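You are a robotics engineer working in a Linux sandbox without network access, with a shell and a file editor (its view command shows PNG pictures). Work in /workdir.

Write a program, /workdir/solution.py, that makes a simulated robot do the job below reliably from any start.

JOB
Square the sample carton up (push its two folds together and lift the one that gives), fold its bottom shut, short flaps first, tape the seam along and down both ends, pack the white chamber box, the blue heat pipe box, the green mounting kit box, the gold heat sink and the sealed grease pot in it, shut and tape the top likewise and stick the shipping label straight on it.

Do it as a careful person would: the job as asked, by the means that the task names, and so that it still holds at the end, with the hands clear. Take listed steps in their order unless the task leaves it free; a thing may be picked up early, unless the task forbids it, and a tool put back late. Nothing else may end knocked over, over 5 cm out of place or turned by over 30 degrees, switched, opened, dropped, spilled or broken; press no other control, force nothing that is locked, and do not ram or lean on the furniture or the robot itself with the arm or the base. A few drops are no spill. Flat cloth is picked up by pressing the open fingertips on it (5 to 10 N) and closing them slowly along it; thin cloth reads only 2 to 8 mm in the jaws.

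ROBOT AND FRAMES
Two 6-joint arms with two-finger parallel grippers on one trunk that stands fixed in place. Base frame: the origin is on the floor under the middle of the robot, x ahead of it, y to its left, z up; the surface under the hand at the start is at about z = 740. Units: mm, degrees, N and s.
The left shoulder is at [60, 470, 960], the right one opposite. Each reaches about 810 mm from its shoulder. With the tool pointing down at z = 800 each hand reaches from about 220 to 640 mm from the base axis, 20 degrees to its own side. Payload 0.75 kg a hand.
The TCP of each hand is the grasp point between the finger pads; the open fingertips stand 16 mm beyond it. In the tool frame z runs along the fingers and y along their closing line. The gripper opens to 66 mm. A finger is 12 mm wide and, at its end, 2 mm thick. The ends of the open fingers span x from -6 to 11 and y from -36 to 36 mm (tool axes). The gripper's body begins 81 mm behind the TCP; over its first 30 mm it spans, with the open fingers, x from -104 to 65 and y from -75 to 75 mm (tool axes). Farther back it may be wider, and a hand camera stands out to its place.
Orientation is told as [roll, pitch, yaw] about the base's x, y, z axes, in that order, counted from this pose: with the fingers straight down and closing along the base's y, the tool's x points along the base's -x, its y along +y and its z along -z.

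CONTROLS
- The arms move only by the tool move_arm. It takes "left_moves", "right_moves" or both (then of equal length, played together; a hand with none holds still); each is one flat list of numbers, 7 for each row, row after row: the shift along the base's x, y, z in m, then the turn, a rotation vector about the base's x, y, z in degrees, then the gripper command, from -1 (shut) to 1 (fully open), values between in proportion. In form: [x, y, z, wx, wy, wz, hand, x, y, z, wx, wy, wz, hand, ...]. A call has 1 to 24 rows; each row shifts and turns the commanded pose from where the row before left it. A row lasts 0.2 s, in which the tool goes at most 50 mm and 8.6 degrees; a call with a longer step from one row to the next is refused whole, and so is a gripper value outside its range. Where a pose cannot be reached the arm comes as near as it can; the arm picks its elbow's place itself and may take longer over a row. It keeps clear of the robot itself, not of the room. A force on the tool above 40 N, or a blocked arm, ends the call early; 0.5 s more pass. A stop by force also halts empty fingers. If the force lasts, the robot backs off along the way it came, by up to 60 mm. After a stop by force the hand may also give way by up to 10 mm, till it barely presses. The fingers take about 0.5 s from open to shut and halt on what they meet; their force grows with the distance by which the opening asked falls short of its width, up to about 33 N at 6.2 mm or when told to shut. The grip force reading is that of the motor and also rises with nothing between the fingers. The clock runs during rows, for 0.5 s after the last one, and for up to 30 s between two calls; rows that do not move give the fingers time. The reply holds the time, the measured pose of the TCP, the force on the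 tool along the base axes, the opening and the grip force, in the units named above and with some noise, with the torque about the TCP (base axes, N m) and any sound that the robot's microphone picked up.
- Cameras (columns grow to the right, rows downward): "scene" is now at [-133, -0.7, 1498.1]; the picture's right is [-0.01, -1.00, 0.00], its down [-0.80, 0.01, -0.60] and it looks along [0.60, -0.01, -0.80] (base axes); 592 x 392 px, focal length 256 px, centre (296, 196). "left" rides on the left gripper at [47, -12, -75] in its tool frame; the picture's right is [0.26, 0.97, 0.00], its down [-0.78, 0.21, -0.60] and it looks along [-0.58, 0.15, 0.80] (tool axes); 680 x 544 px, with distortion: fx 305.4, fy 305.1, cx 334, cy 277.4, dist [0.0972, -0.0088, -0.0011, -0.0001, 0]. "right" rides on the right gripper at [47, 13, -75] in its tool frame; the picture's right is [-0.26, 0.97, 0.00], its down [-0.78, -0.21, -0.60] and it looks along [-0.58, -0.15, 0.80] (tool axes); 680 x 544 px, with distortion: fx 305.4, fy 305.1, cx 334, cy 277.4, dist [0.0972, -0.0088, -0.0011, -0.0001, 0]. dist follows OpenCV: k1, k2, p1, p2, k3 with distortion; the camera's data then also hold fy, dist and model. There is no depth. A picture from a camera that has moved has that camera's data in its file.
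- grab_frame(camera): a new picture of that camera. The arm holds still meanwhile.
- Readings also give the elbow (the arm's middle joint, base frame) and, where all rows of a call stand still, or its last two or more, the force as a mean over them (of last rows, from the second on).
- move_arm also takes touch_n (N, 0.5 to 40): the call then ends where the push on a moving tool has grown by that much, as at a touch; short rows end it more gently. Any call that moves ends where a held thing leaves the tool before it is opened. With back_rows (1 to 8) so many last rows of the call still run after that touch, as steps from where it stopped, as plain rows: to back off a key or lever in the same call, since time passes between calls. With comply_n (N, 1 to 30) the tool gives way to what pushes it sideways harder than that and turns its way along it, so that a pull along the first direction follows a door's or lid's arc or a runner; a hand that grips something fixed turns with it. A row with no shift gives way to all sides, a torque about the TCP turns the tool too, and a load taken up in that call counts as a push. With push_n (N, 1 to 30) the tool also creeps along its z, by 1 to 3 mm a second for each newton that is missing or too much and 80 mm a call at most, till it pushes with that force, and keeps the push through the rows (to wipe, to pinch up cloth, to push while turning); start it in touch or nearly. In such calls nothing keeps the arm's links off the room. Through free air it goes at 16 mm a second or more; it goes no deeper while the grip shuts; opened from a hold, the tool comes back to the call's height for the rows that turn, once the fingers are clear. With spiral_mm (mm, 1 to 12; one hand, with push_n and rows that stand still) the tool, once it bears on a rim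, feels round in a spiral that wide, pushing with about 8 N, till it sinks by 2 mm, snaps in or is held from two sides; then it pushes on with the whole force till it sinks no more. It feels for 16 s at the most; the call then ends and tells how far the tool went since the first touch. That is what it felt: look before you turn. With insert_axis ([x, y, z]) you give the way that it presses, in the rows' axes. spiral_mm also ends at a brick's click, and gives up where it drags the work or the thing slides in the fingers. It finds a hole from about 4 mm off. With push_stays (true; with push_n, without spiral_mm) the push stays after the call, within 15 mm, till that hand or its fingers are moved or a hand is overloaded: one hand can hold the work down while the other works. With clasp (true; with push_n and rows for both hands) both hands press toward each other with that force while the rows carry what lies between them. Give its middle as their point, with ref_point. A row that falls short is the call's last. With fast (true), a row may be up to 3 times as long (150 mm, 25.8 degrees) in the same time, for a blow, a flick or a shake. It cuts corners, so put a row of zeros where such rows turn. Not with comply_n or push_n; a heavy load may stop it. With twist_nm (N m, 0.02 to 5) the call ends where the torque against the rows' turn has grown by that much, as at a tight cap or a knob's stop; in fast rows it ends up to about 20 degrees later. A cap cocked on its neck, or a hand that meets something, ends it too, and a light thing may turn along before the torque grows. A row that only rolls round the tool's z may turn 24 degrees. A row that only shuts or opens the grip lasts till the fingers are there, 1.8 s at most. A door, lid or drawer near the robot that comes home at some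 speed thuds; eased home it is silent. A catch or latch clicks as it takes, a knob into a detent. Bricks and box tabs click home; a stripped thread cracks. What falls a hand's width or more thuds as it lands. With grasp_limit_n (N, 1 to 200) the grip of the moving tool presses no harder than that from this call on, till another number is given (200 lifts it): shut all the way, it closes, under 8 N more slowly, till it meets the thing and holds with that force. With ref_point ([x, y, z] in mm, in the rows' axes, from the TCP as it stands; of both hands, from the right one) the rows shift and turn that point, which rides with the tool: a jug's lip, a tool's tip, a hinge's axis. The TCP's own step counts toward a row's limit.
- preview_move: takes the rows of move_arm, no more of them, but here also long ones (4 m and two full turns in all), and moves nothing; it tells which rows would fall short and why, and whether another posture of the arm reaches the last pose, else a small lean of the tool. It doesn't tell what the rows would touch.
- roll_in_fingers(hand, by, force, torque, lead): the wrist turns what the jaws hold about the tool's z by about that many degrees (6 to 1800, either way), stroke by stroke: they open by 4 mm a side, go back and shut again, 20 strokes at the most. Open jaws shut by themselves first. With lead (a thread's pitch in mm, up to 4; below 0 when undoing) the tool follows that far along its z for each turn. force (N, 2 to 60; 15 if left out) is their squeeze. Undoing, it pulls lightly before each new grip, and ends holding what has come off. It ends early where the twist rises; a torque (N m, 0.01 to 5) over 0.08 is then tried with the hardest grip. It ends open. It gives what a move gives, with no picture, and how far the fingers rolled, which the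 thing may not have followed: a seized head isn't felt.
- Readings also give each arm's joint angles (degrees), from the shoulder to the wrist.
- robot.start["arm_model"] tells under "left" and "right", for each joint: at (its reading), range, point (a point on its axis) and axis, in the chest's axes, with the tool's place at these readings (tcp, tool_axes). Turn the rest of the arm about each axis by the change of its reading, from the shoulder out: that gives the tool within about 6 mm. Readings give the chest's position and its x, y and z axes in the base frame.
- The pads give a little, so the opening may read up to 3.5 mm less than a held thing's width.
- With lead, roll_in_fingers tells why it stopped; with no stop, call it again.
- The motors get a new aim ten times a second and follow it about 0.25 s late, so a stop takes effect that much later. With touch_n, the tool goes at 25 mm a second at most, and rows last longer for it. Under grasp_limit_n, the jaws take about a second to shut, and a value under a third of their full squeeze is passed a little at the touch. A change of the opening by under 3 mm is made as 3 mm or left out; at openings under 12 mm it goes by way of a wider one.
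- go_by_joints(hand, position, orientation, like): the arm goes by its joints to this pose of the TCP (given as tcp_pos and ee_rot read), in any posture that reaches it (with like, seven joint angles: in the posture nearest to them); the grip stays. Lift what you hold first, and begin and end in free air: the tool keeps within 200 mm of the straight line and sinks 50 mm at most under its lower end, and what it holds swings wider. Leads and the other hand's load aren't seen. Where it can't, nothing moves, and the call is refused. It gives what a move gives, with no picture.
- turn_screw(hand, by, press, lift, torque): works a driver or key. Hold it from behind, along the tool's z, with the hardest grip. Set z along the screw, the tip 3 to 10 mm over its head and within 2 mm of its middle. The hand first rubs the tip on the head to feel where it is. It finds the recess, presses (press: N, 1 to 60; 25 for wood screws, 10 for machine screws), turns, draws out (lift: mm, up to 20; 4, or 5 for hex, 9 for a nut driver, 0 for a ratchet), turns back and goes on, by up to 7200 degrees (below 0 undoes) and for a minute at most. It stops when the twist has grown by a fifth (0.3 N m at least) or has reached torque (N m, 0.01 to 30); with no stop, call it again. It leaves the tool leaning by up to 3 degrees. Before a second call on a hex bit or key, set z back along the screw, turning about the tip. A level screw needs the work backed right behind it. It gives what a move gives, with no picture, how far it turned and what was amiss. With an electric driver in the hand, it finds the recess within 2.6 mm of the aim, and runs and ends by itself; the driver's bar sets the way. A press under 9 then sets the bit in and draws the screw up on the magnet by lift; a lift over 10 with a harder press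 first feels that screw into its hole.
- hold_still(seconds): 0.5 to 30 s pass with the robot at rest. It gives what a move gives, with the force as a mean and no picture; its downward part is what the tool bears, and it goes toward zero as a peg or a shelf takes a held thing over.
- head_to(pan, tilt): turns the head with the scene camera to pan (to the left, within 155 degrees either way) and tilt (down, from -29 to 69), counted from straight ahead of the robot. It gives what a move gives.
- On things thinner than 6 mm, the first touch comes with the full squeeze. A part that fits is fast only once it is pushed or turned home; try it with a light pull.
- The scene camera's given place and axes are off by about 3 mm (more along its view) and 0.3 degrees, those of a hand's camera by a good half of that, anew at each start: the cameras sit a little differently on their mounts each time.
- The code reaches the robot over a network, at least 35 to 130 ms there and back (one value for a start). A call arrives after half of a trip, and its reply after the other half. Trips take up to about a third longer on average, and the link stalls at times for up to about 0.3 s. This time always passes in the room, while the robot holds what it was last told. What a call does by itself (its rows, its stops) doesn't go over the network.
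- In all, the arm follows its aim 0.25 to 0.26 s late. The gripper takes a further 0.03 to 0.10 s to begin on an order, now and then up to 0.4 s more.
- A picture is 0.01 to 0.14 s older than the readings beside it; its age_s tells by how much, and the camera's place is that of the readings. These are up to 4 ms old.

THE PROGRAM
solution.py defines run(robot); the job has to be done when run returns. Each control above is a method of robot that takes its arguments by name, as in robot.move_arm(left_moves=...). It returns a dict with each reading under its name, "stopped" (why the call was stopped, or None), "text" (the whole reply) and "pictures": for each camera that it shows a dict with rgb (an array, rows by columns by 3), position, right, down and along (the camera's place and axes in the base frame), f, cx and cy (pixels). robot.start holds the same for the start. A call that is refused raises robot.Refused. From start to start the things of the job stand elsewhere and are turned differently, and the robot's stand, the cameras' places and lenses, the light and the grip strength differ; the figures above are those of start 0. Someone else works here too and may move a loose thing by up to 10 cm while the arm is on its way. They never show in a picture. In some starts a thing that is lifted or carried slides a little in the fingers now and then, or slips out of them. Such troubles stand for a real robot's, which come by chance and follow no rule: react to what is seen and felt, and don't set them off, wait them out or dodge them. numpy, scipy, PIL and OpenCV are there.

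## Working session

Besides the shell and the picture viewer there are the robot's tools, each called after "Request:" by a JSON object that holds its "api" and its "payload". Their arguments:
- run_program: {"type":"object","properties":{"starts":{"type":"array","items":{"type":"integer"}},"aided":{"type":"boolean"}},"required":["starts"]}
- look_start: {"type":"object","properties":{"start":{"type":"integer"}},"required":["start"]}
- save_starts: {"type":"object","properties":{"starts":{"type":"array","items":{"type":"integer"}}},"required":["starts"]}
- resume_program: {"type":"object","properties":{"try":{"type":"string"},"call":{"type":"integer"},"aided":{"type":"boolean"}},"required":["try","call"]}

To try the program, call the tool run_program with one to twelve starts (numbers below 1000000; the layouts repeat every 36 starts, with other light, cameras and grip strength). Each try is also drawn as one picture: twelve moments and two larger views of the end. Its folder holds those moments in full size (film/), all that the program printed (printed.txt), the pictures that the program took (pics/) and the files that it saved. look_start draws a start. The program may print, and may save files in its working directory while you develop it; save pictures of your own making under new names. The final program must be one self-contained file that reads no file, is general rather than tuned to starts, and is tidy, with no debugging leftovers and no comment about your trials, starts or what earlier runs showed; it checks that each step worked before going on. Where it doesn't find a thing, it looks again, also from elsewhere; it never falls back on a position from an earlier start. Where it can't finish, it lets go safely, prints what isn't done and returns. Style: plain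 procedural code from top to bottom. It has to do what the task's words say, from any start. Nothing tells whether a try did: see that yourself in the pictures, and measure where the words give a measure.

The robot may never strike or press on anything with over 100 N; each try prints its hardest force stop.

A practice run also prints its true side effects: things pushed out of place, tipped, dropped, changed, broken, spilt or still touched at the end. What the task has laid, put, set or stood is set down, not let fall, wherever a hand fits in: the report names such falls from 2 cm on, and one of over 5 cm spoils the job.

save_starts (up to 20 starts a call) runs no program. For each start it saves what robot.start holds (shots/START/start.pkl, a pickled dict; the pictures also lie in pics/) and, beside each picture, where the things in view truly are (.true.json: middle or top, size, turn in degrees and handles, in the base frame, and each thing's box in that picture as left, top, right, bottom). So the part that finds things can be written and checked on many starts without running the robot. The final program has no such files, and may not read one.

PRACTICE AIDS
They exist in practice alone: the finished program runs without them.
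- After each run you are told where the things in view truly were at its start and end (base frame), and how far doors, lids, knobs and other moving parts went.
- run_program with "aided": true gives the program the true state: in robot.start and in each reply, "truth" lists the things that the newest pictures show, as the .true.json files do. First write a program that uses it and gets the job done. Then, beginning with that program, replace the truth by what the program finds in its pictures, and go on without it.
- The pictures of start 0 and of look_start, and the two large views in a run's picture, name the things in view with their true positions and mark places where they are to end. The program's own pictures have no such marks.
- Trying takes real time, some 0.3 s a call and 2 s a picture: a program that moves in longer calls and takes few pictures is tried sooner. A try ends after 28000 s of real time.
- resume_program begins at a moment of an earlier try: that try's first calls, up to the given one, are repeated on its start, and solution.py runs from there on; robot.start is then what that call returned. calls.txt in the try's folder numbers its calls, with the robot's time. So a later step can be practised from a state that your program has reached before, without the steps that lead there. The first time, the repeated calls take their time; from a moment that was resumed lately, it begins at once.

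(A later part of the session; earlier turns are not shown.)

```bash
cd /workdir; cat fin/2_vision.py
```

```text
SIZES = {'white': A(100, 56, 28), 'gold': A(70, 50, 30), 'green': A(70, 45, 30), 'pot': A(43, 43, 34), 'blue': A(170, 34, 26)}
AREA = (190, 770, -640, 620)
def camera_of(picture):
    """A camera's place and lens, with its picture and maps of how light and how brown it is."""
    u, _, v = np.linalg.svd(np.column_stack([picture['right'], picture['down'], picture['along']]).astype(float))
    rgb = np.asarray(picture['rgb'], np.float32); soft = cv2.GaussianBlur(rgb, (0, 0), 0.7); red, blue, light = soft[..., 0], soft[..., 2], soft.max(2)
    grey = (light > 90) & (light < 248) & (red < 1.45 * blue) & (blue < 1.3 * red)
    warm = red - blue * (np.median(red[grey] / blue[grey]) if grey.sum() > 100 else 1.1)
    lens = A((picture['f'], 0, picture['cx']), (0, picture.get('fy', picture['f']), picture['cy']), (0, 0, 1))
    return dict(p=A(*picture['position']), R=u @ v, lens=lens, dist=A(*picture.get('dist', [0] * 5)), rgb=rgb, warm=warm, share=warm / (red + 12), light=light, dark=0.3 * np.percentile(light, 90), blind=[])
def project(cam, points):
    """The pixels at which points show; those behind the camera fall outside its picture."""
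    c = (np.asarray(points, float) - cam['p']) @ cam['R']; z = np.maximum(c[..., 2], 1e-3); x, y = c[..., 0] / z, c[..., 1] / z
    k1, k2, p1, p2 = cam['dist'][:4]; r2 = np.minimum(x * x + y * y, 3.5); gain = 1 + k1 * r2 + k2 * r2 * r2
    bent = np.stack([x * gain + 2 * p1 * x * y + p2 * (r2 + 2 * x * x), y * gain + p1 * (r2 + 2 * y * y) + 2 * p2 * x * y], -1)
    return bent * cam['lens'].diagonal()[:2] + cam['lens'][:2, 2]
def rays(cam, pixels):
    flat = cv2.undistortPoints(np.asarray(pixels, float).reshape(-1, 1, 2), cam['lens'], cam['dist']).reshape(-1, 2)
    ways = np.column_stack([flat, np.ones(len(flat))]) @ cam['R'].T
    return ways / np.linalg.norm(ways, axis=1, keepdims=True)
def sample(image, pixels):
    pixels = np.clip(pixels, -9, 9999).astype(np.float32)
    return cv2.remap(image, pixels[..., 0], pixels[..., 1], cv2.INTER_LINEAR)
def level_grid(z, box, cell):
    X, Y = np.meshgrid(np.arange(box[0], box[1], cell), np.arange(box[2], box[3], cell), indexing='ij')
    return np.stack([X, Y, np.full(X.shape, float(z))], -1)
def top_view(cam, image, z, box, cell):
    """The picture laid on the level plane at height z; rows run along x and columns along y."""
    return sample(image, project(cam, level_grid(z, box, cell)))
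def balanced(cam):
    """The picture with the bare table's colour as (1, 1, 1)."""
    if 'even' not in cam:
        seen = top_view(cam, cam['rgb'], TABLE, (230, 680, -560, 440), 6).reshape(-1, 3); light = seen.max(1)
        bare = seen[(light > cam['dark']) & (light < 1.7 * seen.min(1))]
        cam['even'] = (cam['rgb'] + 0.5) / (np.median(bare, 0) if len(bare) > 20 else np.float32(150))
    return cam['even']
def edge_marks(boards, gap):
    """Points along the boards' edges: board, axis of the edge, and place in shares of the half sizes."""
    marks = []
    for i, (_, _, half) in enumerate(boards):
        for k in np.flatnonzero(half > 5):
            n = max(2, int(2 * half[k] / gap))
            marks += [(i, k, *np.roll([(j + 0.5) / n * 2 - 1, a, b], k)) for a in (-1, 1) for b in (-1, 1) for j in range(n)]
    return np.array(marks)
def mark_points(boards, marks):
    middle, axes, half = (np.array(v) for v in zip(*boards)); i = marks[:, 0].astype(int)
    return middle[i] + np.einsum('nij,nj->ni', axes[i], half[i] * marks[:, 2:]), axes[i, :, marks[:, 1].astype(int)]
def outline(cam, boards, marks):
    """The marks that lie on the boards' outline in this picture, their pixels and the outward directions there."""
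    points, along = mark_points(boards, marks); sight = points - cam['p']; far = np.linalg.norm(sight, axis=1); pixels = project(cam, points)
    keep = np.all((pixels > 3) & (pixels < A(*cam['light'].shape[::-1]) - 4), axis=1) & (sight @ cam['R'][:, 2] > 0.45 * far)
    points, along, sight, far, pixels, marks = (v[keep] for v in (points, along, sight, far, pixels, marks))
    out = np.cross(sight / far[:, None], along); size = np.linalg.norm(out, axis=1); out /= np.maximum(size, 1e-6)[:, None]
    hit = [np.isfinite(first_hit(boards, cam['p'], sight + out * by)) for by in (0.25, -0.25, 6, -6)]
    out *= np.where(hit[0], -1, 1)[:, None]
    keep = (hit[0] != hit[1]) & np.where(hit[0], ~hit[3], ~hit[2]) & (size > 0.25)
    normal = (project(cam, points + along) - pixels)[:, ::-1] * A(1, -1); normal /= np.linalg.norm(normal, axis=1, keepdims=True) + 1e-9
    normal *= np.sign(((project(cam, points + out) - pixels) * normal).sum(1))[:, None]
    return marks[keep], pixels[keep], normal[keep]
def card_edges(cam, pixels, normal, reach):
    """Whether brown card ends within reach of each pixel, along its normal, and how far off."""
    steps = np.arange(-reach - 4, reach + 4.1, 0.5); at = pixels[:, None] + normal[:, None] * steps[:, None]
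    warm, share, light = (map_coordinates(cam[k], [at[..., 1], at[..., 0]], order=1, cval=0) for k in ('warm', 'share', 'light'))
    i = np.arange(8, len(steps) - 8)
    inside = (share[:, i - 5] > 0.22) & (share[:, i - 8] > 0.22) & (warm[:, i - 5] > 12)
    outside = (share[:, i + 7] < np.minimum(0.25, 0.6 * share[:, i - 6])) & (light[:, i + 7] > cam['dark'])
    a, b, c = (warm[:, i + j - 2] - warm[:, i + j + 2] for j in (-1, 0, 1))
    score = np.where(inside & outside & (b >= a) & (b >= c), b * (1 - 0.3 * np.abs(steps[i]) / reach), 0)
    best = np.arange(len(pixels)), score.argmax(1)
    return score[best] > 4, steps[i][best[1]] + 0.25 * (a - c)[best] / np.minimum((a - 2 * b + c)[best], -1e-6)
def fit_outline(scene, guess, spread, reaches, gap=14):
    """Fits x so that the outline of scene(x) = (cameras, boards) lies on the card's edge. Also tells what share of it does."""
    x = A(*guess); spread = A(*spread); marks = edge_marks(scene(x)[1], gap)
    def miss(x):
        cams, boards = scene(x)
        return np.concatenate([((project(cam, mark_points(boards, m)[0]) - at) * normal).sum(1) for cam, (m, at, normal) in zip(cams, found)])
    for reach in reaches:
        cams, boards = scene(x); found = []; shown = 0
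        for cam in cams:
            m, pixels, normal = outline(cam, boards, marks)
            good, off = card_edges(cam, pixels, normal, reach) if len(m) else (np.zeros(0, bool), np.zeros(0))
            found.append((m[good], (pixels + normal * off[:, None])[good], normal[good]))
            shown += (map_coordinates(cam['light'], (pixels + 3.5 * normal).T[::-1], order=1) > cam['dark']).sum()
        error = miss(x)
        if len(error) < 12: return x, 0.0
        J = np.column_stack([(miss(x + d) - error) / 0.01 for d in np.diag(spread) * 0.01]); step = np.zeros(len(x)); soft = max(0.6, reach / 4)
        for _ in range(6):
            weight = 1 / (1 + ((error + J @ step) / soft) ** 2) / (2 * soft) ** 2
            step = np.linalg.solve(J.T @ (J * weight[:, None]) + np.eye(len(x)), -J.T @ (weight * error) - (x - guess) / spread)
        x = x + step * spread
    return x, (np.abs(miss(x)) < 1.5).sum() / max(shown, 20)
def search_outline(cam, boards, shifts):
    """The shift that lays the boards' outline best round brown card: score, x, y."""
    marks, _, normal = outline(cam, boards, edge_marks(boards, 14)); pixels = project(cam, shifts[:, None] + mark_points(boards, marks)[0])
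    card = np.where(cam['light'] < cam['dark'], 0.5, cam['share'] > 0.22).astype(np.float32)
    score = sum(np.sign(-by) * sample(card, pixels + by * normal) for by in (-5, -2, 2, 5)).mean(1) / 2 - np.linalg.norm(shifts, axis=1) / 2500
    return score.max(), *shifts[score.argmax(), :2]
def find_flat(cam):
    """Where the flat carton lies, as (x, y, yaw), or None."""
    card = np.where(cam['light'] < cam['dark'], 0, np.where((cam['share'] > 0.25) & (cam['share'] < 0.68), 1, -1)).astype(np.float32)
    box, cell = (-20, 800, -560, 400), 5; seen = top_view(cam, card, TABLE + 12, box, cell); best = (2200, None)
    u, v = (np.indices((113, 113)) - 56) * cell
    for yaw in range(-140, -39, 3):
        along, across = np.abs(u * cos(yaw) + v * sin(yaw)), np.abs(v * cos(yaw) - u * sin(yaw))
        mask = 2 * ((along < 205) & (across < 137)) - 1 * ((along < 225) & (across < 157))
        score = cv2.filter2D(seen, -1, mask.astype(np.float32), borderType=cv2.BORDER_CONSTANT); i, j = np.unravel_index(score.argmax(), score.shape)
        if score[i, j] > best[0]: best = score[i, j], A(box[0] + i * cell, box[2] + j * cell, yaw)
    if best[1] is None: return None
    place, share = fit_outline(lambda x: ([cam], shape(lying(*x))), best[1], [20, 20, 5], [6, 4, 3])
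    return place if share > 0.3 else None
def find_carton(cam, posture, near, angles, long, short):
    """Fits x, y, yaw, the walls' angle and the long flaps' folds, close to near. Also tells how well that fits."""
    shifts = level_grid(0, (-132, 133, -132, 133), 6).reshape(-1, 3); tried = []
    for angle in angles:
        for turn in range(-30, 31, 5):
            score, x, y = search_outline(cam, shape(posture(near[0], near[1], near[2] + turn, angle), (long, long), (short, short)), shifts)
            tried.append((score - abs(turn) / 600, near[0] + x, near[1] + y, near[2] + turn, angle, long, long))
    spread = [10, 10, 4, 12 if posture is lying else 2] + [12 if long % 90 else 4] * 2
    return fit_outline(lambda x: ([cam], shape(posture(*x[:4]), x[4:], (short, short))), A(*max(tried)[1:]), spread, [6, 4, 3, 2], gap=9)
def find_leaflet(cam):
    """The leaning instruction board, told by its nine drawings of the carton: a list with its box, or an empty one."""
    drawings = A((153, 220), (51, 225), (-52, 229), (-151, 231), (153, 135), (52, 139), (-49, 129), (101, 50), (-100, 49))
    spots = np.vstack([middle + ring(0, 0, 0, 1)[::2, :2] * size for size in (A(14, 12), A(24, 20), A(52, 44)) for middle in drawings])
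    weight = np.repeat(A(1.5, 1.5, -3), len(spots) // 3) / len(spots); even = balanced(cam)
    brown = np.clip((even[..., 0] - even[..., 2]) / (even[..., 0] + 0.1) / 0.2, 0, 1); feet = level_grid(TABLE, (560, 880, -240, 280), 6).reshape(-1, 3); best = (0.3, [])
    for yaw in range(-12, 13, 3):
        R = Rz(yaw) @ Ry(29); score = sample(brown, project(cam, feet[:, None] + spots @ R[:, 1:].T)) @ weight
        if score.max() > best[0]: best = score.max(), [(feet[score.argmax()] + 150 * R[:, 2], R, A(6, 214, 154))]
    return best[1]
def find_table(cam):
    """The x of the table's near edge, as far as it can be seen, and the y of its left edge."""
    light = np.log(cam['light'] + 20)
    rise = np.median(np.diff(top_view(cam, light, TABLE, (190, 310, -600, 420), 4), axis=0), axis=1)
    drop = -np.median(np.diff(top_view(cam, light, TABLE, (290, 560, 340, 760), 4), axis=1), axis=0)
    near = np.flatnonzero(np.convolve(rise, np.ones(3), 'same') > 0.2)
    return 190.0 + 4 * near.max(initial=0), 342.0 + 4 * np.convolve(drop, np.ones(3), 'same').argmax()
def solid(name, x, y, yaw):
    """The box that a thing on the table fills; the label's is that of its feeder."""
    R = Rz(yaw)
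    if name == 'gun': return A(x, y, TABLE + 29), R, A(154, 62, 29)
    if name == 'label': return A(x, y, TABLE + 38) + R @ A(0, 26, 0), R, A(60, 59, 38)
    return A(x, y, TABLE + SIZES[name][2] / 2), R, SIZES[name] / 2
def looks_of(name):
    """The height at which a thing is matched, and its convex parts that stand out: colour, points from there, weight."""
    if name == 'label': return 75, [('light', corners(A(38, 57, 0)), 1), ('shade', corners(A(60, 59, 37), (0, 26, -38)), 0.4)]
    if name == 'stuck label': return 0, [('bright', corners(A(38, 57, 0)), 1)]
    if name == 'gun':
        roll = np.vstack([ring(33, 8, z, 54) for z in (-23, 25)])
        return 29, [('red', corners(A(64, 9.5, 14), (-89, -17, 0)), 1), ('red', ring(33, 8, 27, 35), 0.6), ('warm', roll, 0.5)]
    size = SIZES[name]
    if name == 'pot': return size[2], [('bright', corners(A(15.5, 9.5, 0)), 1), ('rim', ring(0, 0, 0, 21.5), 0.5)]
    if name == 'white': return size[2], [('bright', corners(size * A(0.5, 0.5, 0)), 1)]
    return size[2], [(name, corners(size / 2, (0, 0, -size[2] / 2)), 1)]
def evidence(view, colour, cell, blur):
    """A map whose sum over a shape is the length of the shape's outline that bounds a patch of that colour."""
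    r, g, b = view.transpose(2, 0, 1); light = view.max(2); square = np.ones((2 * int(1 + blur / cell) + 1,) * 2)
    shares = {'blue': b - np.maximum(r, g), 'green': g - np.maximum(r, b), 'gold': np.minimum(r, 1.5 * g) - 1.6 * b, 'red': r - 1.25 * np.maximum(g, b), 'warm': r - 1.2 * b}
    if colour in shares:
        field, soft, least = np.clip(shares[colour] / (light + 0.1) / 0.25, 0, 1), 0.25, 0.1
        if colour in SIZES: field = cv2.morphologyEx(field, cv2.MORPH_CLOSE, np.ones((2 * int(4 / cell) + 1,) * 2))
    elif colour in ('bright', 'rim'): field, soft, least = np.log(view.min(2) + 0.08), 0.05, 0.2
    else: field, soft, least = np.log(view.min(2) + 0.5) * (1 if colour == 'light' else -1), 0.12, 0
    known = cv2.erode((cv2.medianBlur(light, 3) > least).astype(np.uint8), square)
    slope = np.array(np.gradient(cv2.GaussianBlur(field, (0, 0), blur / cell))) * 2.5 * blur / cell
    slope *= known / np.sqrt((slope ** 2).sum(0) + soft ** 2)
    return np.hypot(*slope) if colour == 'rim' else -np.gradient(slope[0], axis=0) - np.gradient(slope[1], axis=1)
def scores(cam, name, box, cell, yaws, hide, floor):
    """What share of a thing's outline one picture shows, for each yaw and each place in the box."""
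    height, parts = looks_of(name); z = floor + height; eye = cam['p'] - A(box[0] + box[1], box[2] + box[3], 2 * z) / 2
    def seen(points, yaw): return (eye + (points @ Rz(yaw).T - eye) * eye[2] / (eye[2] - points[:, 2:]))[:, :2]
    if eye[2] < 45: return 0
    n = int((max(np.abs(seen(points, yaw)).max() for _, points, _ in parts for yaw in yaws) + 14) / cell)
    size = level_grid(z, box, cell).shape; wide = (box[0] - n * cell, box[0] + (size[0] + n - 0.5) * cell, box[2] - n * cell, box[2] + (size[1] + n - 0.5) * cell)
    view = top_view(cam, balanced(cam), z, wide, cell); coarse = level_grid(z, wide, 3 * cell)
    hidden = (first_hit([*hide, *cam['blind']], cam['p'], coarse.reshape(-1, 3) - cam['p']) < 1).reshape(coarse.shape[:2])
    view[np.kron(hidden, np.ones((3, 3), bool))[:len(view), :view.shape[1]]] = 0
    if not view.any(): return 0
    blur = max(cell, 0.55 * np.linalg.norm(eye) / cam['lens'][0, 0], 1.2)
    maps = {colour: evidence(view, colour, cell, blur).astype(np.float32) for colour, _, _ in parts}; result = []
    for yaw in yaws:
        score = total = 0
        for colour, points, weight in parts:
            hull = cv2.convexHull((seen(points, yaw)[:, ::-1] / cell + n).astype(np.float32)); length = cv2.arcLength(hull, True)
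            fine = np.zeros((4 * (2 * n + 1),) * 2, np.float32); hull = np.round((hull * 4 + 1.5) * 16).astype(np.int32)
            if colour == 'rim': cv2.polylines(fine, [hull], True, 1, shift=4); fine *= 16 * length / fine.sum()
            else: cv2.fillConvexPoly(fine, hull, 1, shift=4)
            mask = cv2.resize(fine, (2 * n + 1,) * 2, interpolation=cv2.INTER_AREA)
            score = score + weight * cv2.matchTemplate(maps[colour], mask, cv2.TM_CCORR); total += weight * length
        result.append(score / total)
    return np.array(result)
def locate(cams, name, hide, near=None, by=45, floor=TABLE):
    """(x, y, yaw) of a thing, anywhere on the table or close to near, and how much of it the pictures show together."""
    yaws = {'gun': np.arange(0, 360, 8), 'label': np.arange(-200, -9, 8), 'blue': np.arange(0, 180, 8)}.get(name, np.arange(0, 180, 12))
    box = AREA if near is None else (near[0] - by, near[0] + by, near[1] - by, near[1] + by)
    for cell, by in ((3 if name in ('pot', 'white') else 4, 20), (2, 5), (1, 0)):
        score = np.zeros((1, 1, 1)) + sum(np.maximum(scores(cam, name, box, cell, yaws, hide, floor) - 0.2, 0) for cam in cams) / 0.8
        k, i, j = np.unravel_index(score.argmax(), score.shape); x, y, yaw = box[0] + i * cell, box[2] + j * cell, yaws[k]
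        box = (x - by, x + by + 0.5, y - by, y + by + 0.5)
        if cell == 2: yaws = yaw + np.arange(-7, 8)
        elif name not in SIZES: yaws = yaw + np.arange(-12, 13, 3)
    return A(x, y, yaw), float(score.max())
def gun_in_tool(x):
    """The gun's middle and axes in the tool's frame, from the gripped point's x and z and the gun's pitch and twist."""
    R = Rx(180) @ Ry(x[2]) @ Rz(x[3])
    return -R @ A(x[0], -17, x[1]), R
def find_held_gun(cam, guess):
    """Fits gun_in_tool so that handle and roll fill their red and orange in the hand's picture. Also tells the mean miss."""
    r, g, b = cv2.GaussianBlur(cam['rgb'], (0, 0), 1.5).transpose(2, 0, 1); rows, columns = np.indices(r.shape)
    tail = (rows > 350) & (columns > 290) & (columns < 450); head = (rows < 340) & (columns < 400)
    def patch(mask):
        if not mask.any(): return mask
        _, labels, stats, _ = cv2.connectedComponentsWithStats(cv2.morphologyEx((mask & (r > 0.55 * np.median(r[mask]))).astype(np.uint8), cv2.MORPH_OPEN, np.ones((9, 9))))
        return labels == 1 + np.append(stats[1:, cv2.CC_STAT_AREA], 0).argmax()
    def border(mask, beside): return mask & (cv2.dilate(beside.astype(np.uint8), np.ones((7, 7))) > 0) & (rows % 3 == 0) & (columns % 3 == 0)
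    red, orange = patch(tail & (r > 2.2 * np.maximum(g, b) + 12)), patch(head & (r > 3 * b + 15) & (g > 0.42 * r))
    groups = (border(red, ~red), border(orange, ~orange), border(~red & (rows > 400), red) | border(~orange & (rows > 170), orange))
    if min(mask.sum() for mask in groups) < 10: return A(*guess), 99.0
    eye, axes = cam['mount']; depths = np.geomspace(25, 260, 110)[:, None, None]
    samples = [eye + depths * rays(dict(cam, R=axes), np.argwhere(mask)[:, ::-1]) for mask in groups]
    def gaps(points, x):
        middle, R = gun_in_tool(x); p = (points - middle) @ R
        handle = box_gap(p, [(A(-89.5, -17, 0), np.eye(3), A(60.5, 6.5, 12))]) - 4
        roll = np.maximum(np.hypot(p[..., 0] - 33, p[..., 1] - 8) - 54, np.abs(p[..., 2] - 1) - 24)
        return handle.min(0), roll.min(0)
    def miss(x):
        wrong = np.concatenate([gaps(samples[0], x)[0], gaps(samples[1], x)[1], -np.minimum(*gaps(samples[2], x))])
        return np.concatenate([np.maximum(wrong + 0.3, 0), (x - guess) / A(6, 0.7, 6, 1)])
    fit = least_squares(miss, guess, loss='soft_l1', f_scale=0.5, max_nfev=30)
    return fit.x, float(np.minimum(fit.fun[:-4], 5).mean())
```

```bash
cd /workdir; cat fin/3_motion.py fin/4_looking.py
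```

```text
PARKED = {h: A(SIDE[h] * 20, -25, 115, 0, 75, SIDE[h] * 20) for h in HANDS}
HAND_BALLS = A(*[(x, y, -96, 19) for x in (-11, 11) for y in (-62, -31, 0, 31, 62)], (-86, 0, -113, 27), (-60, 0, -112, 22), (-35, 0, -112, 20), (47, -10, -90, 21), (47, 10, -90, 21), (0, 0, -130, 37), (0, 0, -165, 37), (0, 0, -200, 37))
FINGER_BALLS = A((2.5, 2, 10, 6.5), (2.5, 4, -2, 8), (2.5, 6, -16, 10), (2.5, 8, -34, 13), (2.5, 12, -57, 18))
ROOM = {'table': [block((-400, -900, 600), (1400, 900, TABLE))], 'robot': [block((-420, -640, 700), (177, 640, 833)), block((-300, -60, 800), (-110, 60, 1600))]}
def mirrored(h): return A(SIDE[h], 1, 1, SIDE[h], 1, SIDE[h])
def read_joints(h): return np.delete(A(*S['reply'][h + '_joint angles']), 2) * mirrored(h)
def joints(h): return read_joints(h) + S['offset'][h]
def width(h): return float(S['reply'][h + '_width'])
def goal(h): return fk(h, S['goal'][h])
def lag(h):
    """How far the hand is from where it was sent."""
    read = A(*S['reply'][h + '_tcp_pos'])
    return read + fk(h, joints(h))[0] - fk(h, read_joints(h))[0] - goal(h)[0]
def carry(h, middle=A(0, 0, 0), kg=0, balls=np.zeros((0, 4))):
    """Notes what a hand holds, in the tool's frame; with only h, that it is empty."""
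    S['load'][h], S['held'][h] = (middle, kg), balls
def aim_for(h, q, way):
    """The pose to command so that the soft joints come to rest at q after turning the given way."""
    p, R, at, axes = chain(h, q); base, elbow, wrist = at[::2]; torque = np.zeros(6); load, kg = S['load'][h]
    masses = ((2, (base + elbow) / 2, 0.8), (3, elbow + 0.35 * (wrist - elbow), 0.32), (4, elbow + 0.85 * (wrist - elbow), 0.42), (6, p - R @ A(-10, 0, 125), 0.85), (6, p + R @ load, kg))
    for n, middle, mass in masses: torque[:n] += (np.cross((middle - at[:n]) / 1000, -9.81 * mass * UP) * axes[:n]).sum(1)
    sag = A(0, 0.177, 0.05, 0.17, 0.5, 0) * torque; friction = A(0.22, 0.68 + 0.074 * abs(torque[1]), 0.52, 0.3, 0.3, 0.22)
    p, R = fk(h, q - S['offset'][h] - sag + way * friction)
    return p + S['trim'][h], R
def take_stock(h):
    """After a stop the command lies about where the arm is."""
    S['goal'][h], S['way'][h], S['trim'][h] = joints(h), np.zeros(6), np.zeros(3)
    S['aim'][h] = aim_for(h, S['goal'][h], 0); S['unsure'].add(h)
def jump(h, q):
    """Goes by the joints, also into the wrist's other posture, and so knows the command exactly."""
    S['trim'][h] = np.zeros(3); way = np.sign(q - S['goal'][h]); p, R = aim_for(h, q, way)
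    like = np.insert((q - S['offset'][h]) * mirrored(h), 2, 0)
    S['reply'] = S['robot'].go_by_joints(hand=h, position=p.tolist(), orientation=rpy_of(R).tolist(), like=like.tolist())
    S['goal'][h], S['way'][h], S['aim'][h] = q, way, (p, R); S['unsure'].discard(h)
    if S['reply']['stopped']: take_stock(h); raise Trouble(S['reply']['stopped'])
def send(paths, pace):
    """Plays paths of (joint angles, jaw opening), at most pace mm a row. Tells at which entry it was stopped, or None."""
    rows = {h: [] for h in paths}; entry = []
    for i in range(max(len(path) for path in paths.values())):
        steps = {}
        for h, path in paths.items():
            q, jaw = path[min(i, len(path) - 1)]; change = q - S['goal'][h]
            S['way'][h] = np.where(np.abs(change) > 0.03, np.sign(change), S['way'][h]); S['goal'][h] = q
            if jaw is not None: S['jaw'][h] = jaw
            old, new = S['aim'][h], aim_for(h, q, S['way'][h]); S['aim'][h] = new
            steps[h] = new[0] - old[0], turn_of(new[1] @ old[1].T)
        parts = int(max(max(np.linalg.norm(shift) / pace, np.linalg.norm(turn) / min(8.55, pace / 2.5)) for shift, turn in steps.values())) + 1
        for h, (shift, turn) in steps.items(): rows[h] += [[*shift / parts / 1000, *turn / parts, np.clip(S['jaw'][h] / 33 - 1, -1, 1)]] * parts
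        entry += [i] * parts
    for first in range(0, len(entry), 24):
        S['reply'] = S['robot'].move_arm(**{h + '_moves': [float(v) for row in rows[h][first:first + 24] for v in row] for h in rows})
        if S['reply']['stopped'] or 'out of reach' in S['reply']['text']:
            for h in HANDS if 'other arm' in S['reply']['text'] else paths: take_stock(h)
            row = re.search(r'row (\d+)', S['reply']['stopped'] or '')
            return entry[min(first + (int(row[1]) - 1 if row else 23), len(entry) - 1)]
    return None
def play(paths, pace=49.5):
    """Plays the paths; after a stop, which the joints' friction alone can cause, it goes on once more, slowly."""
    stop = send(paths, pace)
    if stop is not None and 'left the tool' not in S['reply']['text']:
        stop = send({h: path[min(stop, len(path) - 1):] for h, path in paths.items()}, min(pace, 9))
    need(stop is None, S['reply']['stopped'] or 'a pose was out of reach')
def solve(h, pose):
    q = ik(h, pose, np.sign(S['goal'][h][4]))
    need(q is not None, f'the {h} hand cannot reach {np.round(pose[0])}')
    return q
def track(pace=49.5, **ways):
    """Leads the hands through their poses. A pose is (place, axes, jaw opening or None)."""
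    paths = {h: [(solve(h, pose), pose[2]) for pose in poses] for h, poses in ways.items()}
    for h, path in paths.items():
        need(np.abs(np.diff([S['goal'][h]] + [q for q, _ in path], axis=0)).max() < 50, f'the {h} wrist would have to turn over')
    play(paths, pace)
def line(a, b, n): return [(a[0] + (b[0] - a[0]) * t, turn_by(turn_of(b[1] @ a[1].T) * t) @ a[1], b[2]) for t in np.arange(1, n + 1) / n]
def rows_for(a, b, step): return int(max(np.linalg.norm(b[0] - a[0]) / step, np.linalg.norm(turn_of(b[1] @ a[1].T)) / min(8, step / 3))) + 1
def dense(poses, step=30): return poses[:1] + [pose for a, b in zip(poses, poses[1:]) for pose in line(a, b, rows_for(a, b, step))]
def go(step=40, wait=0, **goals):
    """Leads the hands straight to their poses."""
    n = max(rows_for(goal(h), pose, step) for h, pose in goals.items())
    track(**{h: line(goal(h), pose, n) + [pose] * wait for h, pose in goals.items()})
def jaws(wait=4, **openings): play({h: [(S['goal'][h], opening)] * wait for h, opening in openings.items()})
def rest(seconds): S['reply'] = S['robot'].hold_still(seconds=seconds)
def settle(*hands):
    """In free air: trims the command by most of what the hand has missed its goal by."""
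    for h in hands: S['trim'][h] = np.clip(S['trim'][h] - 0.8 * lag(h), -8, 8)
def shifted(pose, by, jaw=None): return pose[0] + by, pose[1], pose[2] if jaw is None and len(pose) > 2 else jaw
def backed(pose, by, jaw=None): return shifted(pose, -by * pose[1][:, 2], jaw)
def at_tip(tip, R, jaw, x=2.5, y=0):
    """The pose that puts the point (x, y) of the fingertips' end at tip."""
    return tip - R @ A(x, y, 16), R, jaw
def leaning(out, tilt):
    """The axes of a hand that points down and leans towards out, its wide side uppermost."""
    return frame(-out * sin(tilt) - UP * cos(tilt), x=out - 0.1 * UP)
def turns(axis, degrees):
    M = np.zeros((len(degrees), 3, 3)); i, j = (axis + 1) % 3, (axis + 2) % 3
    M[:, axis, axis] = 1; M[:, i, i] = M[:, j, j] = cos(degrees); M[:, j, i] = sin(degrees); M[:, i, j] = -sin(degrees)
    return M
def balls(h, Q, jaw=None, fingers=True):
    """Balls that cover the arm and what it holds, for each row of joint angles: their middles and radii."""
    Q = np.atleast_2d(Q); finger = FINGER_BALLS + A(0, (S['jaw'][h] if jaw is None else jaw) / 2, 0, 0)
    R2 = turns(2, Q[:, 0]) @ turns(1, Q[:, 1]); R3 = R2 @ turns(1, Q[:, 2]); R6 = R3 @ turns(2, Q[:, 3]) @ turns(1, Q[:, 4]) @ turns(2, Q[:, 5])
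    elbow = shoulder(h) + R2 @ A(59.55, 0, 300); wrist = elbow + 300 * R3[:, :, 2]
    own = np.vstack([HAND_BALLS] + [finger, finger * A(1, -1, 1, 1), S['held'][h]] * fingers)
    hand = wrist[:, None] + (own[:, :3] + 199.7 * UP) @ R6.transpose(0, 2, 1)
    arm = [elbow + (wrist - elbow) * t for t in np.linspace(0, 0.86, 7)] + [shoulder(h) + (elbow - shoulder(h)) * t for t in (0.4, 0.6, 0.8)]
    return np.concatenate([hand, np.stack(arm, 1)], 1), np.append(own[:, 3], [34] * 10)
def arms_gap(one, two): return (np.linalg.norm(one[0][:, :, None] - two[0][:, None], axis=-1) - one[1][:, None] - two[1]).min((1, 2))
def obstacles(*but): return [box for name, boxes in {**ROOM, **S['things']}.items() if name not in but for box in boxes]
def clearance(h, Q, boxes, jaw=None, fingers=True):
    middles, radii = balls(h, Q, jaw, fingers)
    return (box_gap(middles, boxes) - radii).min(1)
def route(h, end, beside, jaw):
    """Corners of a short way by the joints that keeps clear of all things and of the other arm at the angles beside."""
    start = S['goal'][h]; boxes = obstacles(); rival = balls(other(h), beside); dice = np.random.default_rng(1); weight = A(1, 1.2, 0.8, 0.4, 0.5, 0.3)
    def gaps(Q): return np.minimum(clearance(h, Q, boxes, jaw), arms_gap(balls(h, Q, jaw), rival) - 10)
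    tight = np.minimum(gaps([start, end]) - 2, 25)
    def free(a, b):
        Q = np.linspace(a, b, int(np.abs(b - a) @ weight / 2.5) + 3)
        wanted = np.minimum(*(np.minimum(25, gap + 0.8 * np.abs(Q - q) @ weight) for gap, q in zip(tight, (start, end))))
        return np.all(gaps(Q) >= wanted)
    if free(start, end): return [start, end]
    trees = [[[start]], [[end]]]
    for n in range(900):
        mine, theirs = trees[n % 2], trees[1 - n % 2]; root = mine[dice.integers(len(mine)) if n > 60 else 0]
        stray = A(SIDE[h] * -8, -22, 0, 0, 0, 0) + dice.normal(size=6) * A(16, 14, 20, 18, 18, 18)
        via = root[-1] + (theirs[0][0] - root[-1]) * dice.uniform(0, 0.7) * (n % 6 < 4) + min(1, 0.25 + n / 80) * stray * (1 if n % 6 < 4 else 0.3)
        via = np.clip(via, (-120, -70, 30, -170, -100, -170), (120, 65, 150, 170, 118, 170)); via[4] = np.sign(root[-1][4]) * max(22, abs(via[4]))
        if not free(root[-1], via): continue
        mine.append(root + [via])
        for mate in sorted(theirs, key=lambda way: np.abs(way[-1] - via) @ weight + 30 * len(way))[:3]:
            if free(via, mate[-1]): return (mine[-1] + mate[::-1])[::-1 if n % 2 else 1]
    raise Trouble(f'the {h} hand finds no free way')
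def route_path(h, end, jaw, beside):
    """The route as a path whose entries are about one row apart."""
    stops = route(h, end, beside, max(S['jaw'][h], jaw or 0)); path = []; S['trim'][h] = np.zeros(3)
    for a, b in zip(stops, stops[1:]):
        poses = [fk(h, q) for q in np.linspace(a, b, 7)]
        rows = max(max(np.linalg.norm(u[0] - v[0]) / 45, np.linalg.norm(turn_of(u[1] @ v[1].T)) / 7.8) for u, v in zip(poses, poses[1:]))
        path += [(q, jaw) for q in np.linspace(a, b, int(max(6 * rows, np.abs(b - a).max() / 12)) + 2)[1:]]
    return path + path[-1:]
def travel(pace=49.5, **goals):
    """Brings the hands through free air to their goals, given as (joint angles, jaw opening)."""
    if len(goals) == 2 and all(q[4] * S['goal'][h][4] > 0 for h, (q, _) in goals.items()):
        paths = {h: route_path(h, *goals[h], PARKED[other(h)]) for h in HANDS}; rows = range(max(len(path) for path in paths.values()))
        gap = arms_gap(*(balls(h, [path[min(i, len(path) - 1)][0] for i in rows]) for h, path in paths.items()))
        if gap.min() >= min(30, gap[0] - 2, gap[-1] - 2): return play(paths, pace)
    for h in sorted(goals, key=lambda h: -arms_gap(balls(h, goals[h][0]), balls(other(h), S['goal'][other(h)]))[0]):
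        path = route_path(h, *goals[h], S['goal'][other(h)]); bend = A(*[q[4] for q, _ in path]) * np.sign(S['goal'][h][4])
        if bend[-1] < 0:
            first, last = np.argmax(bend < 10), np.argmax(bend < max(-12, bend[-1] + 0.01))
            if first: play({h: path[:first]}, pace)
            jump(h, path[last][0]); path = path[last:]
        play({h: path}, pace)
def park(*hands):
    away = [h for h in hands if np.abs(S['goal'][h] - PARKED[h]).max() > 4]
    if away: travel(**{h: (PARKED[h], None if len(S['held'][h]) else 66) for h in away})
    for h in sorted(S['unsure'].intersection(hands)): jump(h, PARKED[h])
def plan(h, poses):
    """Joint angles for all poses, in one posture of the wrist, and how many degrees of room they leave."""
    best = (None, -9)
    for bend in (1, -1):
        Q = [ik(h, pose, bend) for pose in poses]
        if any(q is None for q in Q) or np.abs(np.diff(Q, axis=0)).max(initial=0) > 90: continue
        Q = np.array(Q); room = min((Q - LIMITS[:, 0]).min(), (LIMITS[:, 1] - Q).min(), np.abs(Q[:, 4]).min() - 8, Q[:, 2].min() - 25)
        if best[1] < min(room, 3): best = Q, room
    return best
def reach(**ways):
    """Brings each hand to the first of its poses, in a posture of the wrist that suits all of them."""
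    plans = {h: plan(h, poses)[0] for h, poses in ways.items()}
    for h, Q in plans.items(): need(Q is not None, f'the {h} hand cannot follow its way from {np.round(ways[h][0][0])}')
    travel(**{h: (Q[0], ways[h][0][2]) for h, Q in plans.items()}); settle(*ways)
LOOKOUTS = (('left', (400, 340, 1070), (420, 330)), ('left', (470, 130, 1060), (560, 100)), ('right', (480, -330, 1070), (540, -370)), ('right', (470, -110, 1060), (580, -80)), ('left', (300, 330, 1000), (310, 230)), ('left', (500, 400, 1000), (520, 420)))
def corrected(cam, offset, fix):
    """The camera at its true place, given the joints' offsets and the error of its mount."""
    p, R = cam['told']
    if cam['name'] in HANDS:
        tool, axes = fk(cam['name'], cam['q'] + offset); p, R = tool + axes @ cam['mount'][0], axes @ cam['mount'][1]
    return dict(cam, p=p + R @ fix[:3], R=R @ turn_by(fix[3:]))
def look(name):
    """A new picture, with the boxes of what hides the table in it."""
    cam = camera_of(S['robot'].grab_frame(camera=name)['pictures'][name])
    cam.update(name=name, told=(cam['p'], cam['R']), blind=grown(ROOM['robot'][:1] + S['things']['leaflet'], 6))
    for h in HANDS:
        if h == name:
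            cam['q'] = read_joints(h); p, R = fk(h, cam['q']); cam['mount'] = R.T @ (cam['p'] - p), R.T @ cam['R']
            finger = [(A(2.5, width(h) / 2 + y, z), A(x, y + 1, half)) for x, y, z, half in ((8, 4, 6, 11), (10, 8, -18, 13), (14, 13, -46, 15), (18, 18, -72, 11))]
            cam['blind'] += placed([(middle * A(1, side, 1), np.eye(3), half) for middle, half in finger for side in (-1, 1)], *fk(h, joints(h)))
        else:
            middles, radii = balls(h, joints(h)); cam['blind'] += [(middle, np.eye(3), np.full(3, 0.9 * radius)) for middle, radius in zip(middles[0], radii)]
    return corrected(cam, S['offset'].get(name), S['fix'][name])
def view_joints(h, eye, target, roll=0):
    """Joint angles that put the hand's camera near eye, with the target in the clear part of its picture, or None."""
    for _ in range(14):
        z = unit(target - eye); q = ik(h, (eye + 75 * z, frame(z, x=A(-1, 0, 0))), margin=0)
        if q is not None:
            q[5] = roll; R = fk(h, q)[1] @ Ry(20); q = ik(h, (eye - R @ A(47, 0, -75), R), margin=4)
        if q is not None and q[2] > 40 and q[4] > 15 and clearance(h, q, obstacles(), 66)[0] > 25: return q
        eye = eye + 15 * unit(shoulder(h) - eye) * A(1, 1, 0)
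    return None
def view(h, eye, target, roll=0):
    """A list with the hand's picture of the target, or an empty one if it cannot get there."""
    q = view_joints(h, A(*eye), A(*target), roll)
    if q is None: return []
    park(other(h)); travel(**{h: (q, 66)}); jaws(wait=1, **{h: 66})
    return [look(h)]
def overview():
    """The scene camera's picture with both hands out of its way."""
    park(*HANDS)
    return look('scene')
def calibrate(scene, flat):
    """Finds the joints' offsets and the errors of the cameras' mounts from many pictures of the flat carton."""
    middle = A(flat[0], flat[1], TABLE); cams = [scene]
    for h in HANDS:
        for x, y, z, roll in ((-20, -130, 340, 10), (-130, -110, 300, 70), (-20, -300, 260, 120), (110, -200, 290, -10), (-40, -220, 340, -80)):
            cams += view(h, np.clip(middle + A(x, y * SIDE[h], z), (270, -900, 0), (560, 900, 2000)), middle, roll * SIDE[h])
    def parts(x): return {'left': x[3:9], 'right': x[9:15]}, {'left': x[15:21], 'right': x[21:27], 'scene': x[27:33]}
    def world(x):
        offset, fix = parts(x)
        return [corrected(cam, offset.get(cam['name']), fix[cam['name']] + slack) for cam, slack in zip(cams, x[33:].reshape(-1, 6))], shape(lying(*x[:3]))
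    spread = A(10, 10, 2, *[0.5, 0.5, 0.5, 1.5, 1.5, 1.5] * 2, *[0.6, 0.6, 1, 0.08, 0.08, 0.08] * 2, 3, 3, 5, 0.3, 0.3, 0.3, *[1, 1, 1, 0.12, 0.12, 0.12] * len(cams))
    x, share = fit_outline(world, np.append(flat, 0 * spread[3:]), spread, [45, 30, 20, 10, 5, 3, 3, 2, 2], gap=10)
    need(share > 0.5, 'the cameras do not agree on the flat carton')
    offset, S['fix'] = parts(x)
    for h in HANDS: S['goal'][h] = S['goal'][h] + offset[h] - S['offset'][h]
    S['offset'] = offset; note_carton(lying(*x[:3]))
def note(name, place):
    S['places'][name] = A(*place); S['things'][name] = [solid(name, *place)]
def forget(name):
    S['places'].pop(name, None); S['things'].pop(name, None)
def note_carton(carton, long=(0, 0), short=(0, 0)):
    S['carton'] = carton; S['things']['carton'] = shape(carton, long, short)
def screens(name):
    """What else stands on the table, made high enough that nothing is sought on top of it."""
    low = [(middle, R, half + A(3, 3, 14)) for thing in S['places'] if thing != name for middle, R, half in S['things'][thing]]
    return low + grown(S['things']['carton'], 3) + [(S['carton'][0], Rz(yaw_of(S['carton'][1])), A(200, 134, 32))] * (S['carton'][2] < 10)
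def seek(names, cams, least=0):
    """Finds things anywhere on the table, with more and more pictures; the first few lookouts are always used."""
    missing = list(names)
    for name in names: forget(name)
    for n, (h, eye, target) in enumerate(LOOKOUTS):
        cams = cams + view(h, eye, (*target, TABLE))
        for name in list(missing) if n + 1 >= least else ():
            place, score = locate(cams, name, screens(name))
            if score > (1.0 if name in ('white', 'pot') else 0.6): note(name, place); missing.remove(name)
        if not missing: return
    raise Trouble('not found: ' + ', '.join(missing))
def close_look(h, name):
    """Measures a thing anew with the hand that hovers over it; if it is not there any more it is forgotten."""
    place, score = locate([look(h)], name, screens(name), S['places'][name], 36)
    if score < 0.25: forget(name); raise Trouble(f'the {name} is not where it was')
    note(name, place)
def see_carton(posture, long=0, short=0, near=None):
    """Looks where the carton is now and how far its long flaps are folded, which it tells."""
    near = A(*S['carton'][0][:2], yaw_of(S['carton'][1])) if near is None else near
    angles = (2, 20, 40, 60, 90, 110) if posture is lying else (90,)
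    for pan in (0, 8, -8, 0):
        if pan != S['pan']: S['reply'] = S['robot'].head_to(pan=pan, tilt=52); S['pan'] = pan
        x, share = find_carton(overview(), posture, near, angles, long, short)
        if share > 0.55: break
    need(share > 0.55, 'the carton does not look as it should')
    note_carton(posture(*x[:3], max(x[3], 2)), x[4:], (short, short))
    return x[4:]
def survey():
    """Sets the cameras right and finds everything on the table."""
    scene = overview(); S['things']['leaflet'] = find_leaflet(scene); flat = find_flat(scene)
    for pan in (12, -12):
        if flat is None: S['reply'] = S['robot'].head_to(pan=pan, tilt=58); S['pan'] = pan; scene = look('scene'); flat = find_flat(scene)
    need(flat is not None, 'the flat carton was not found')
    note_carton(lying(*flat)); calibrate(scene, flat); before = S['carton'][0]; see_carton(lying)
    need(np.linalg.norm(S['carton'][0] - before) < 6, 'the carton was moved while the cameras were set')
    scene = look('scene'); S['things']['leaflet'] = find_leaflet(scene); S['near edge'], S['left edge'] = find_table(scene)
    seek(('gun', 'label', 'blue', 'green', 'white', 'gold', 'pot'), [scene], least=4)
    x = max(345, S['near edge'] + 105)
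    S['flat at'] = A(x + 5, np.clip(S['places']['gun'][1] + 360, -120, 25), -90); S['fold at'] = A(x + 5, 0, -90)
    S['tape at'] = A(x, -50, -25); S['pack at'] = A(x - 5, 10, -25)
```

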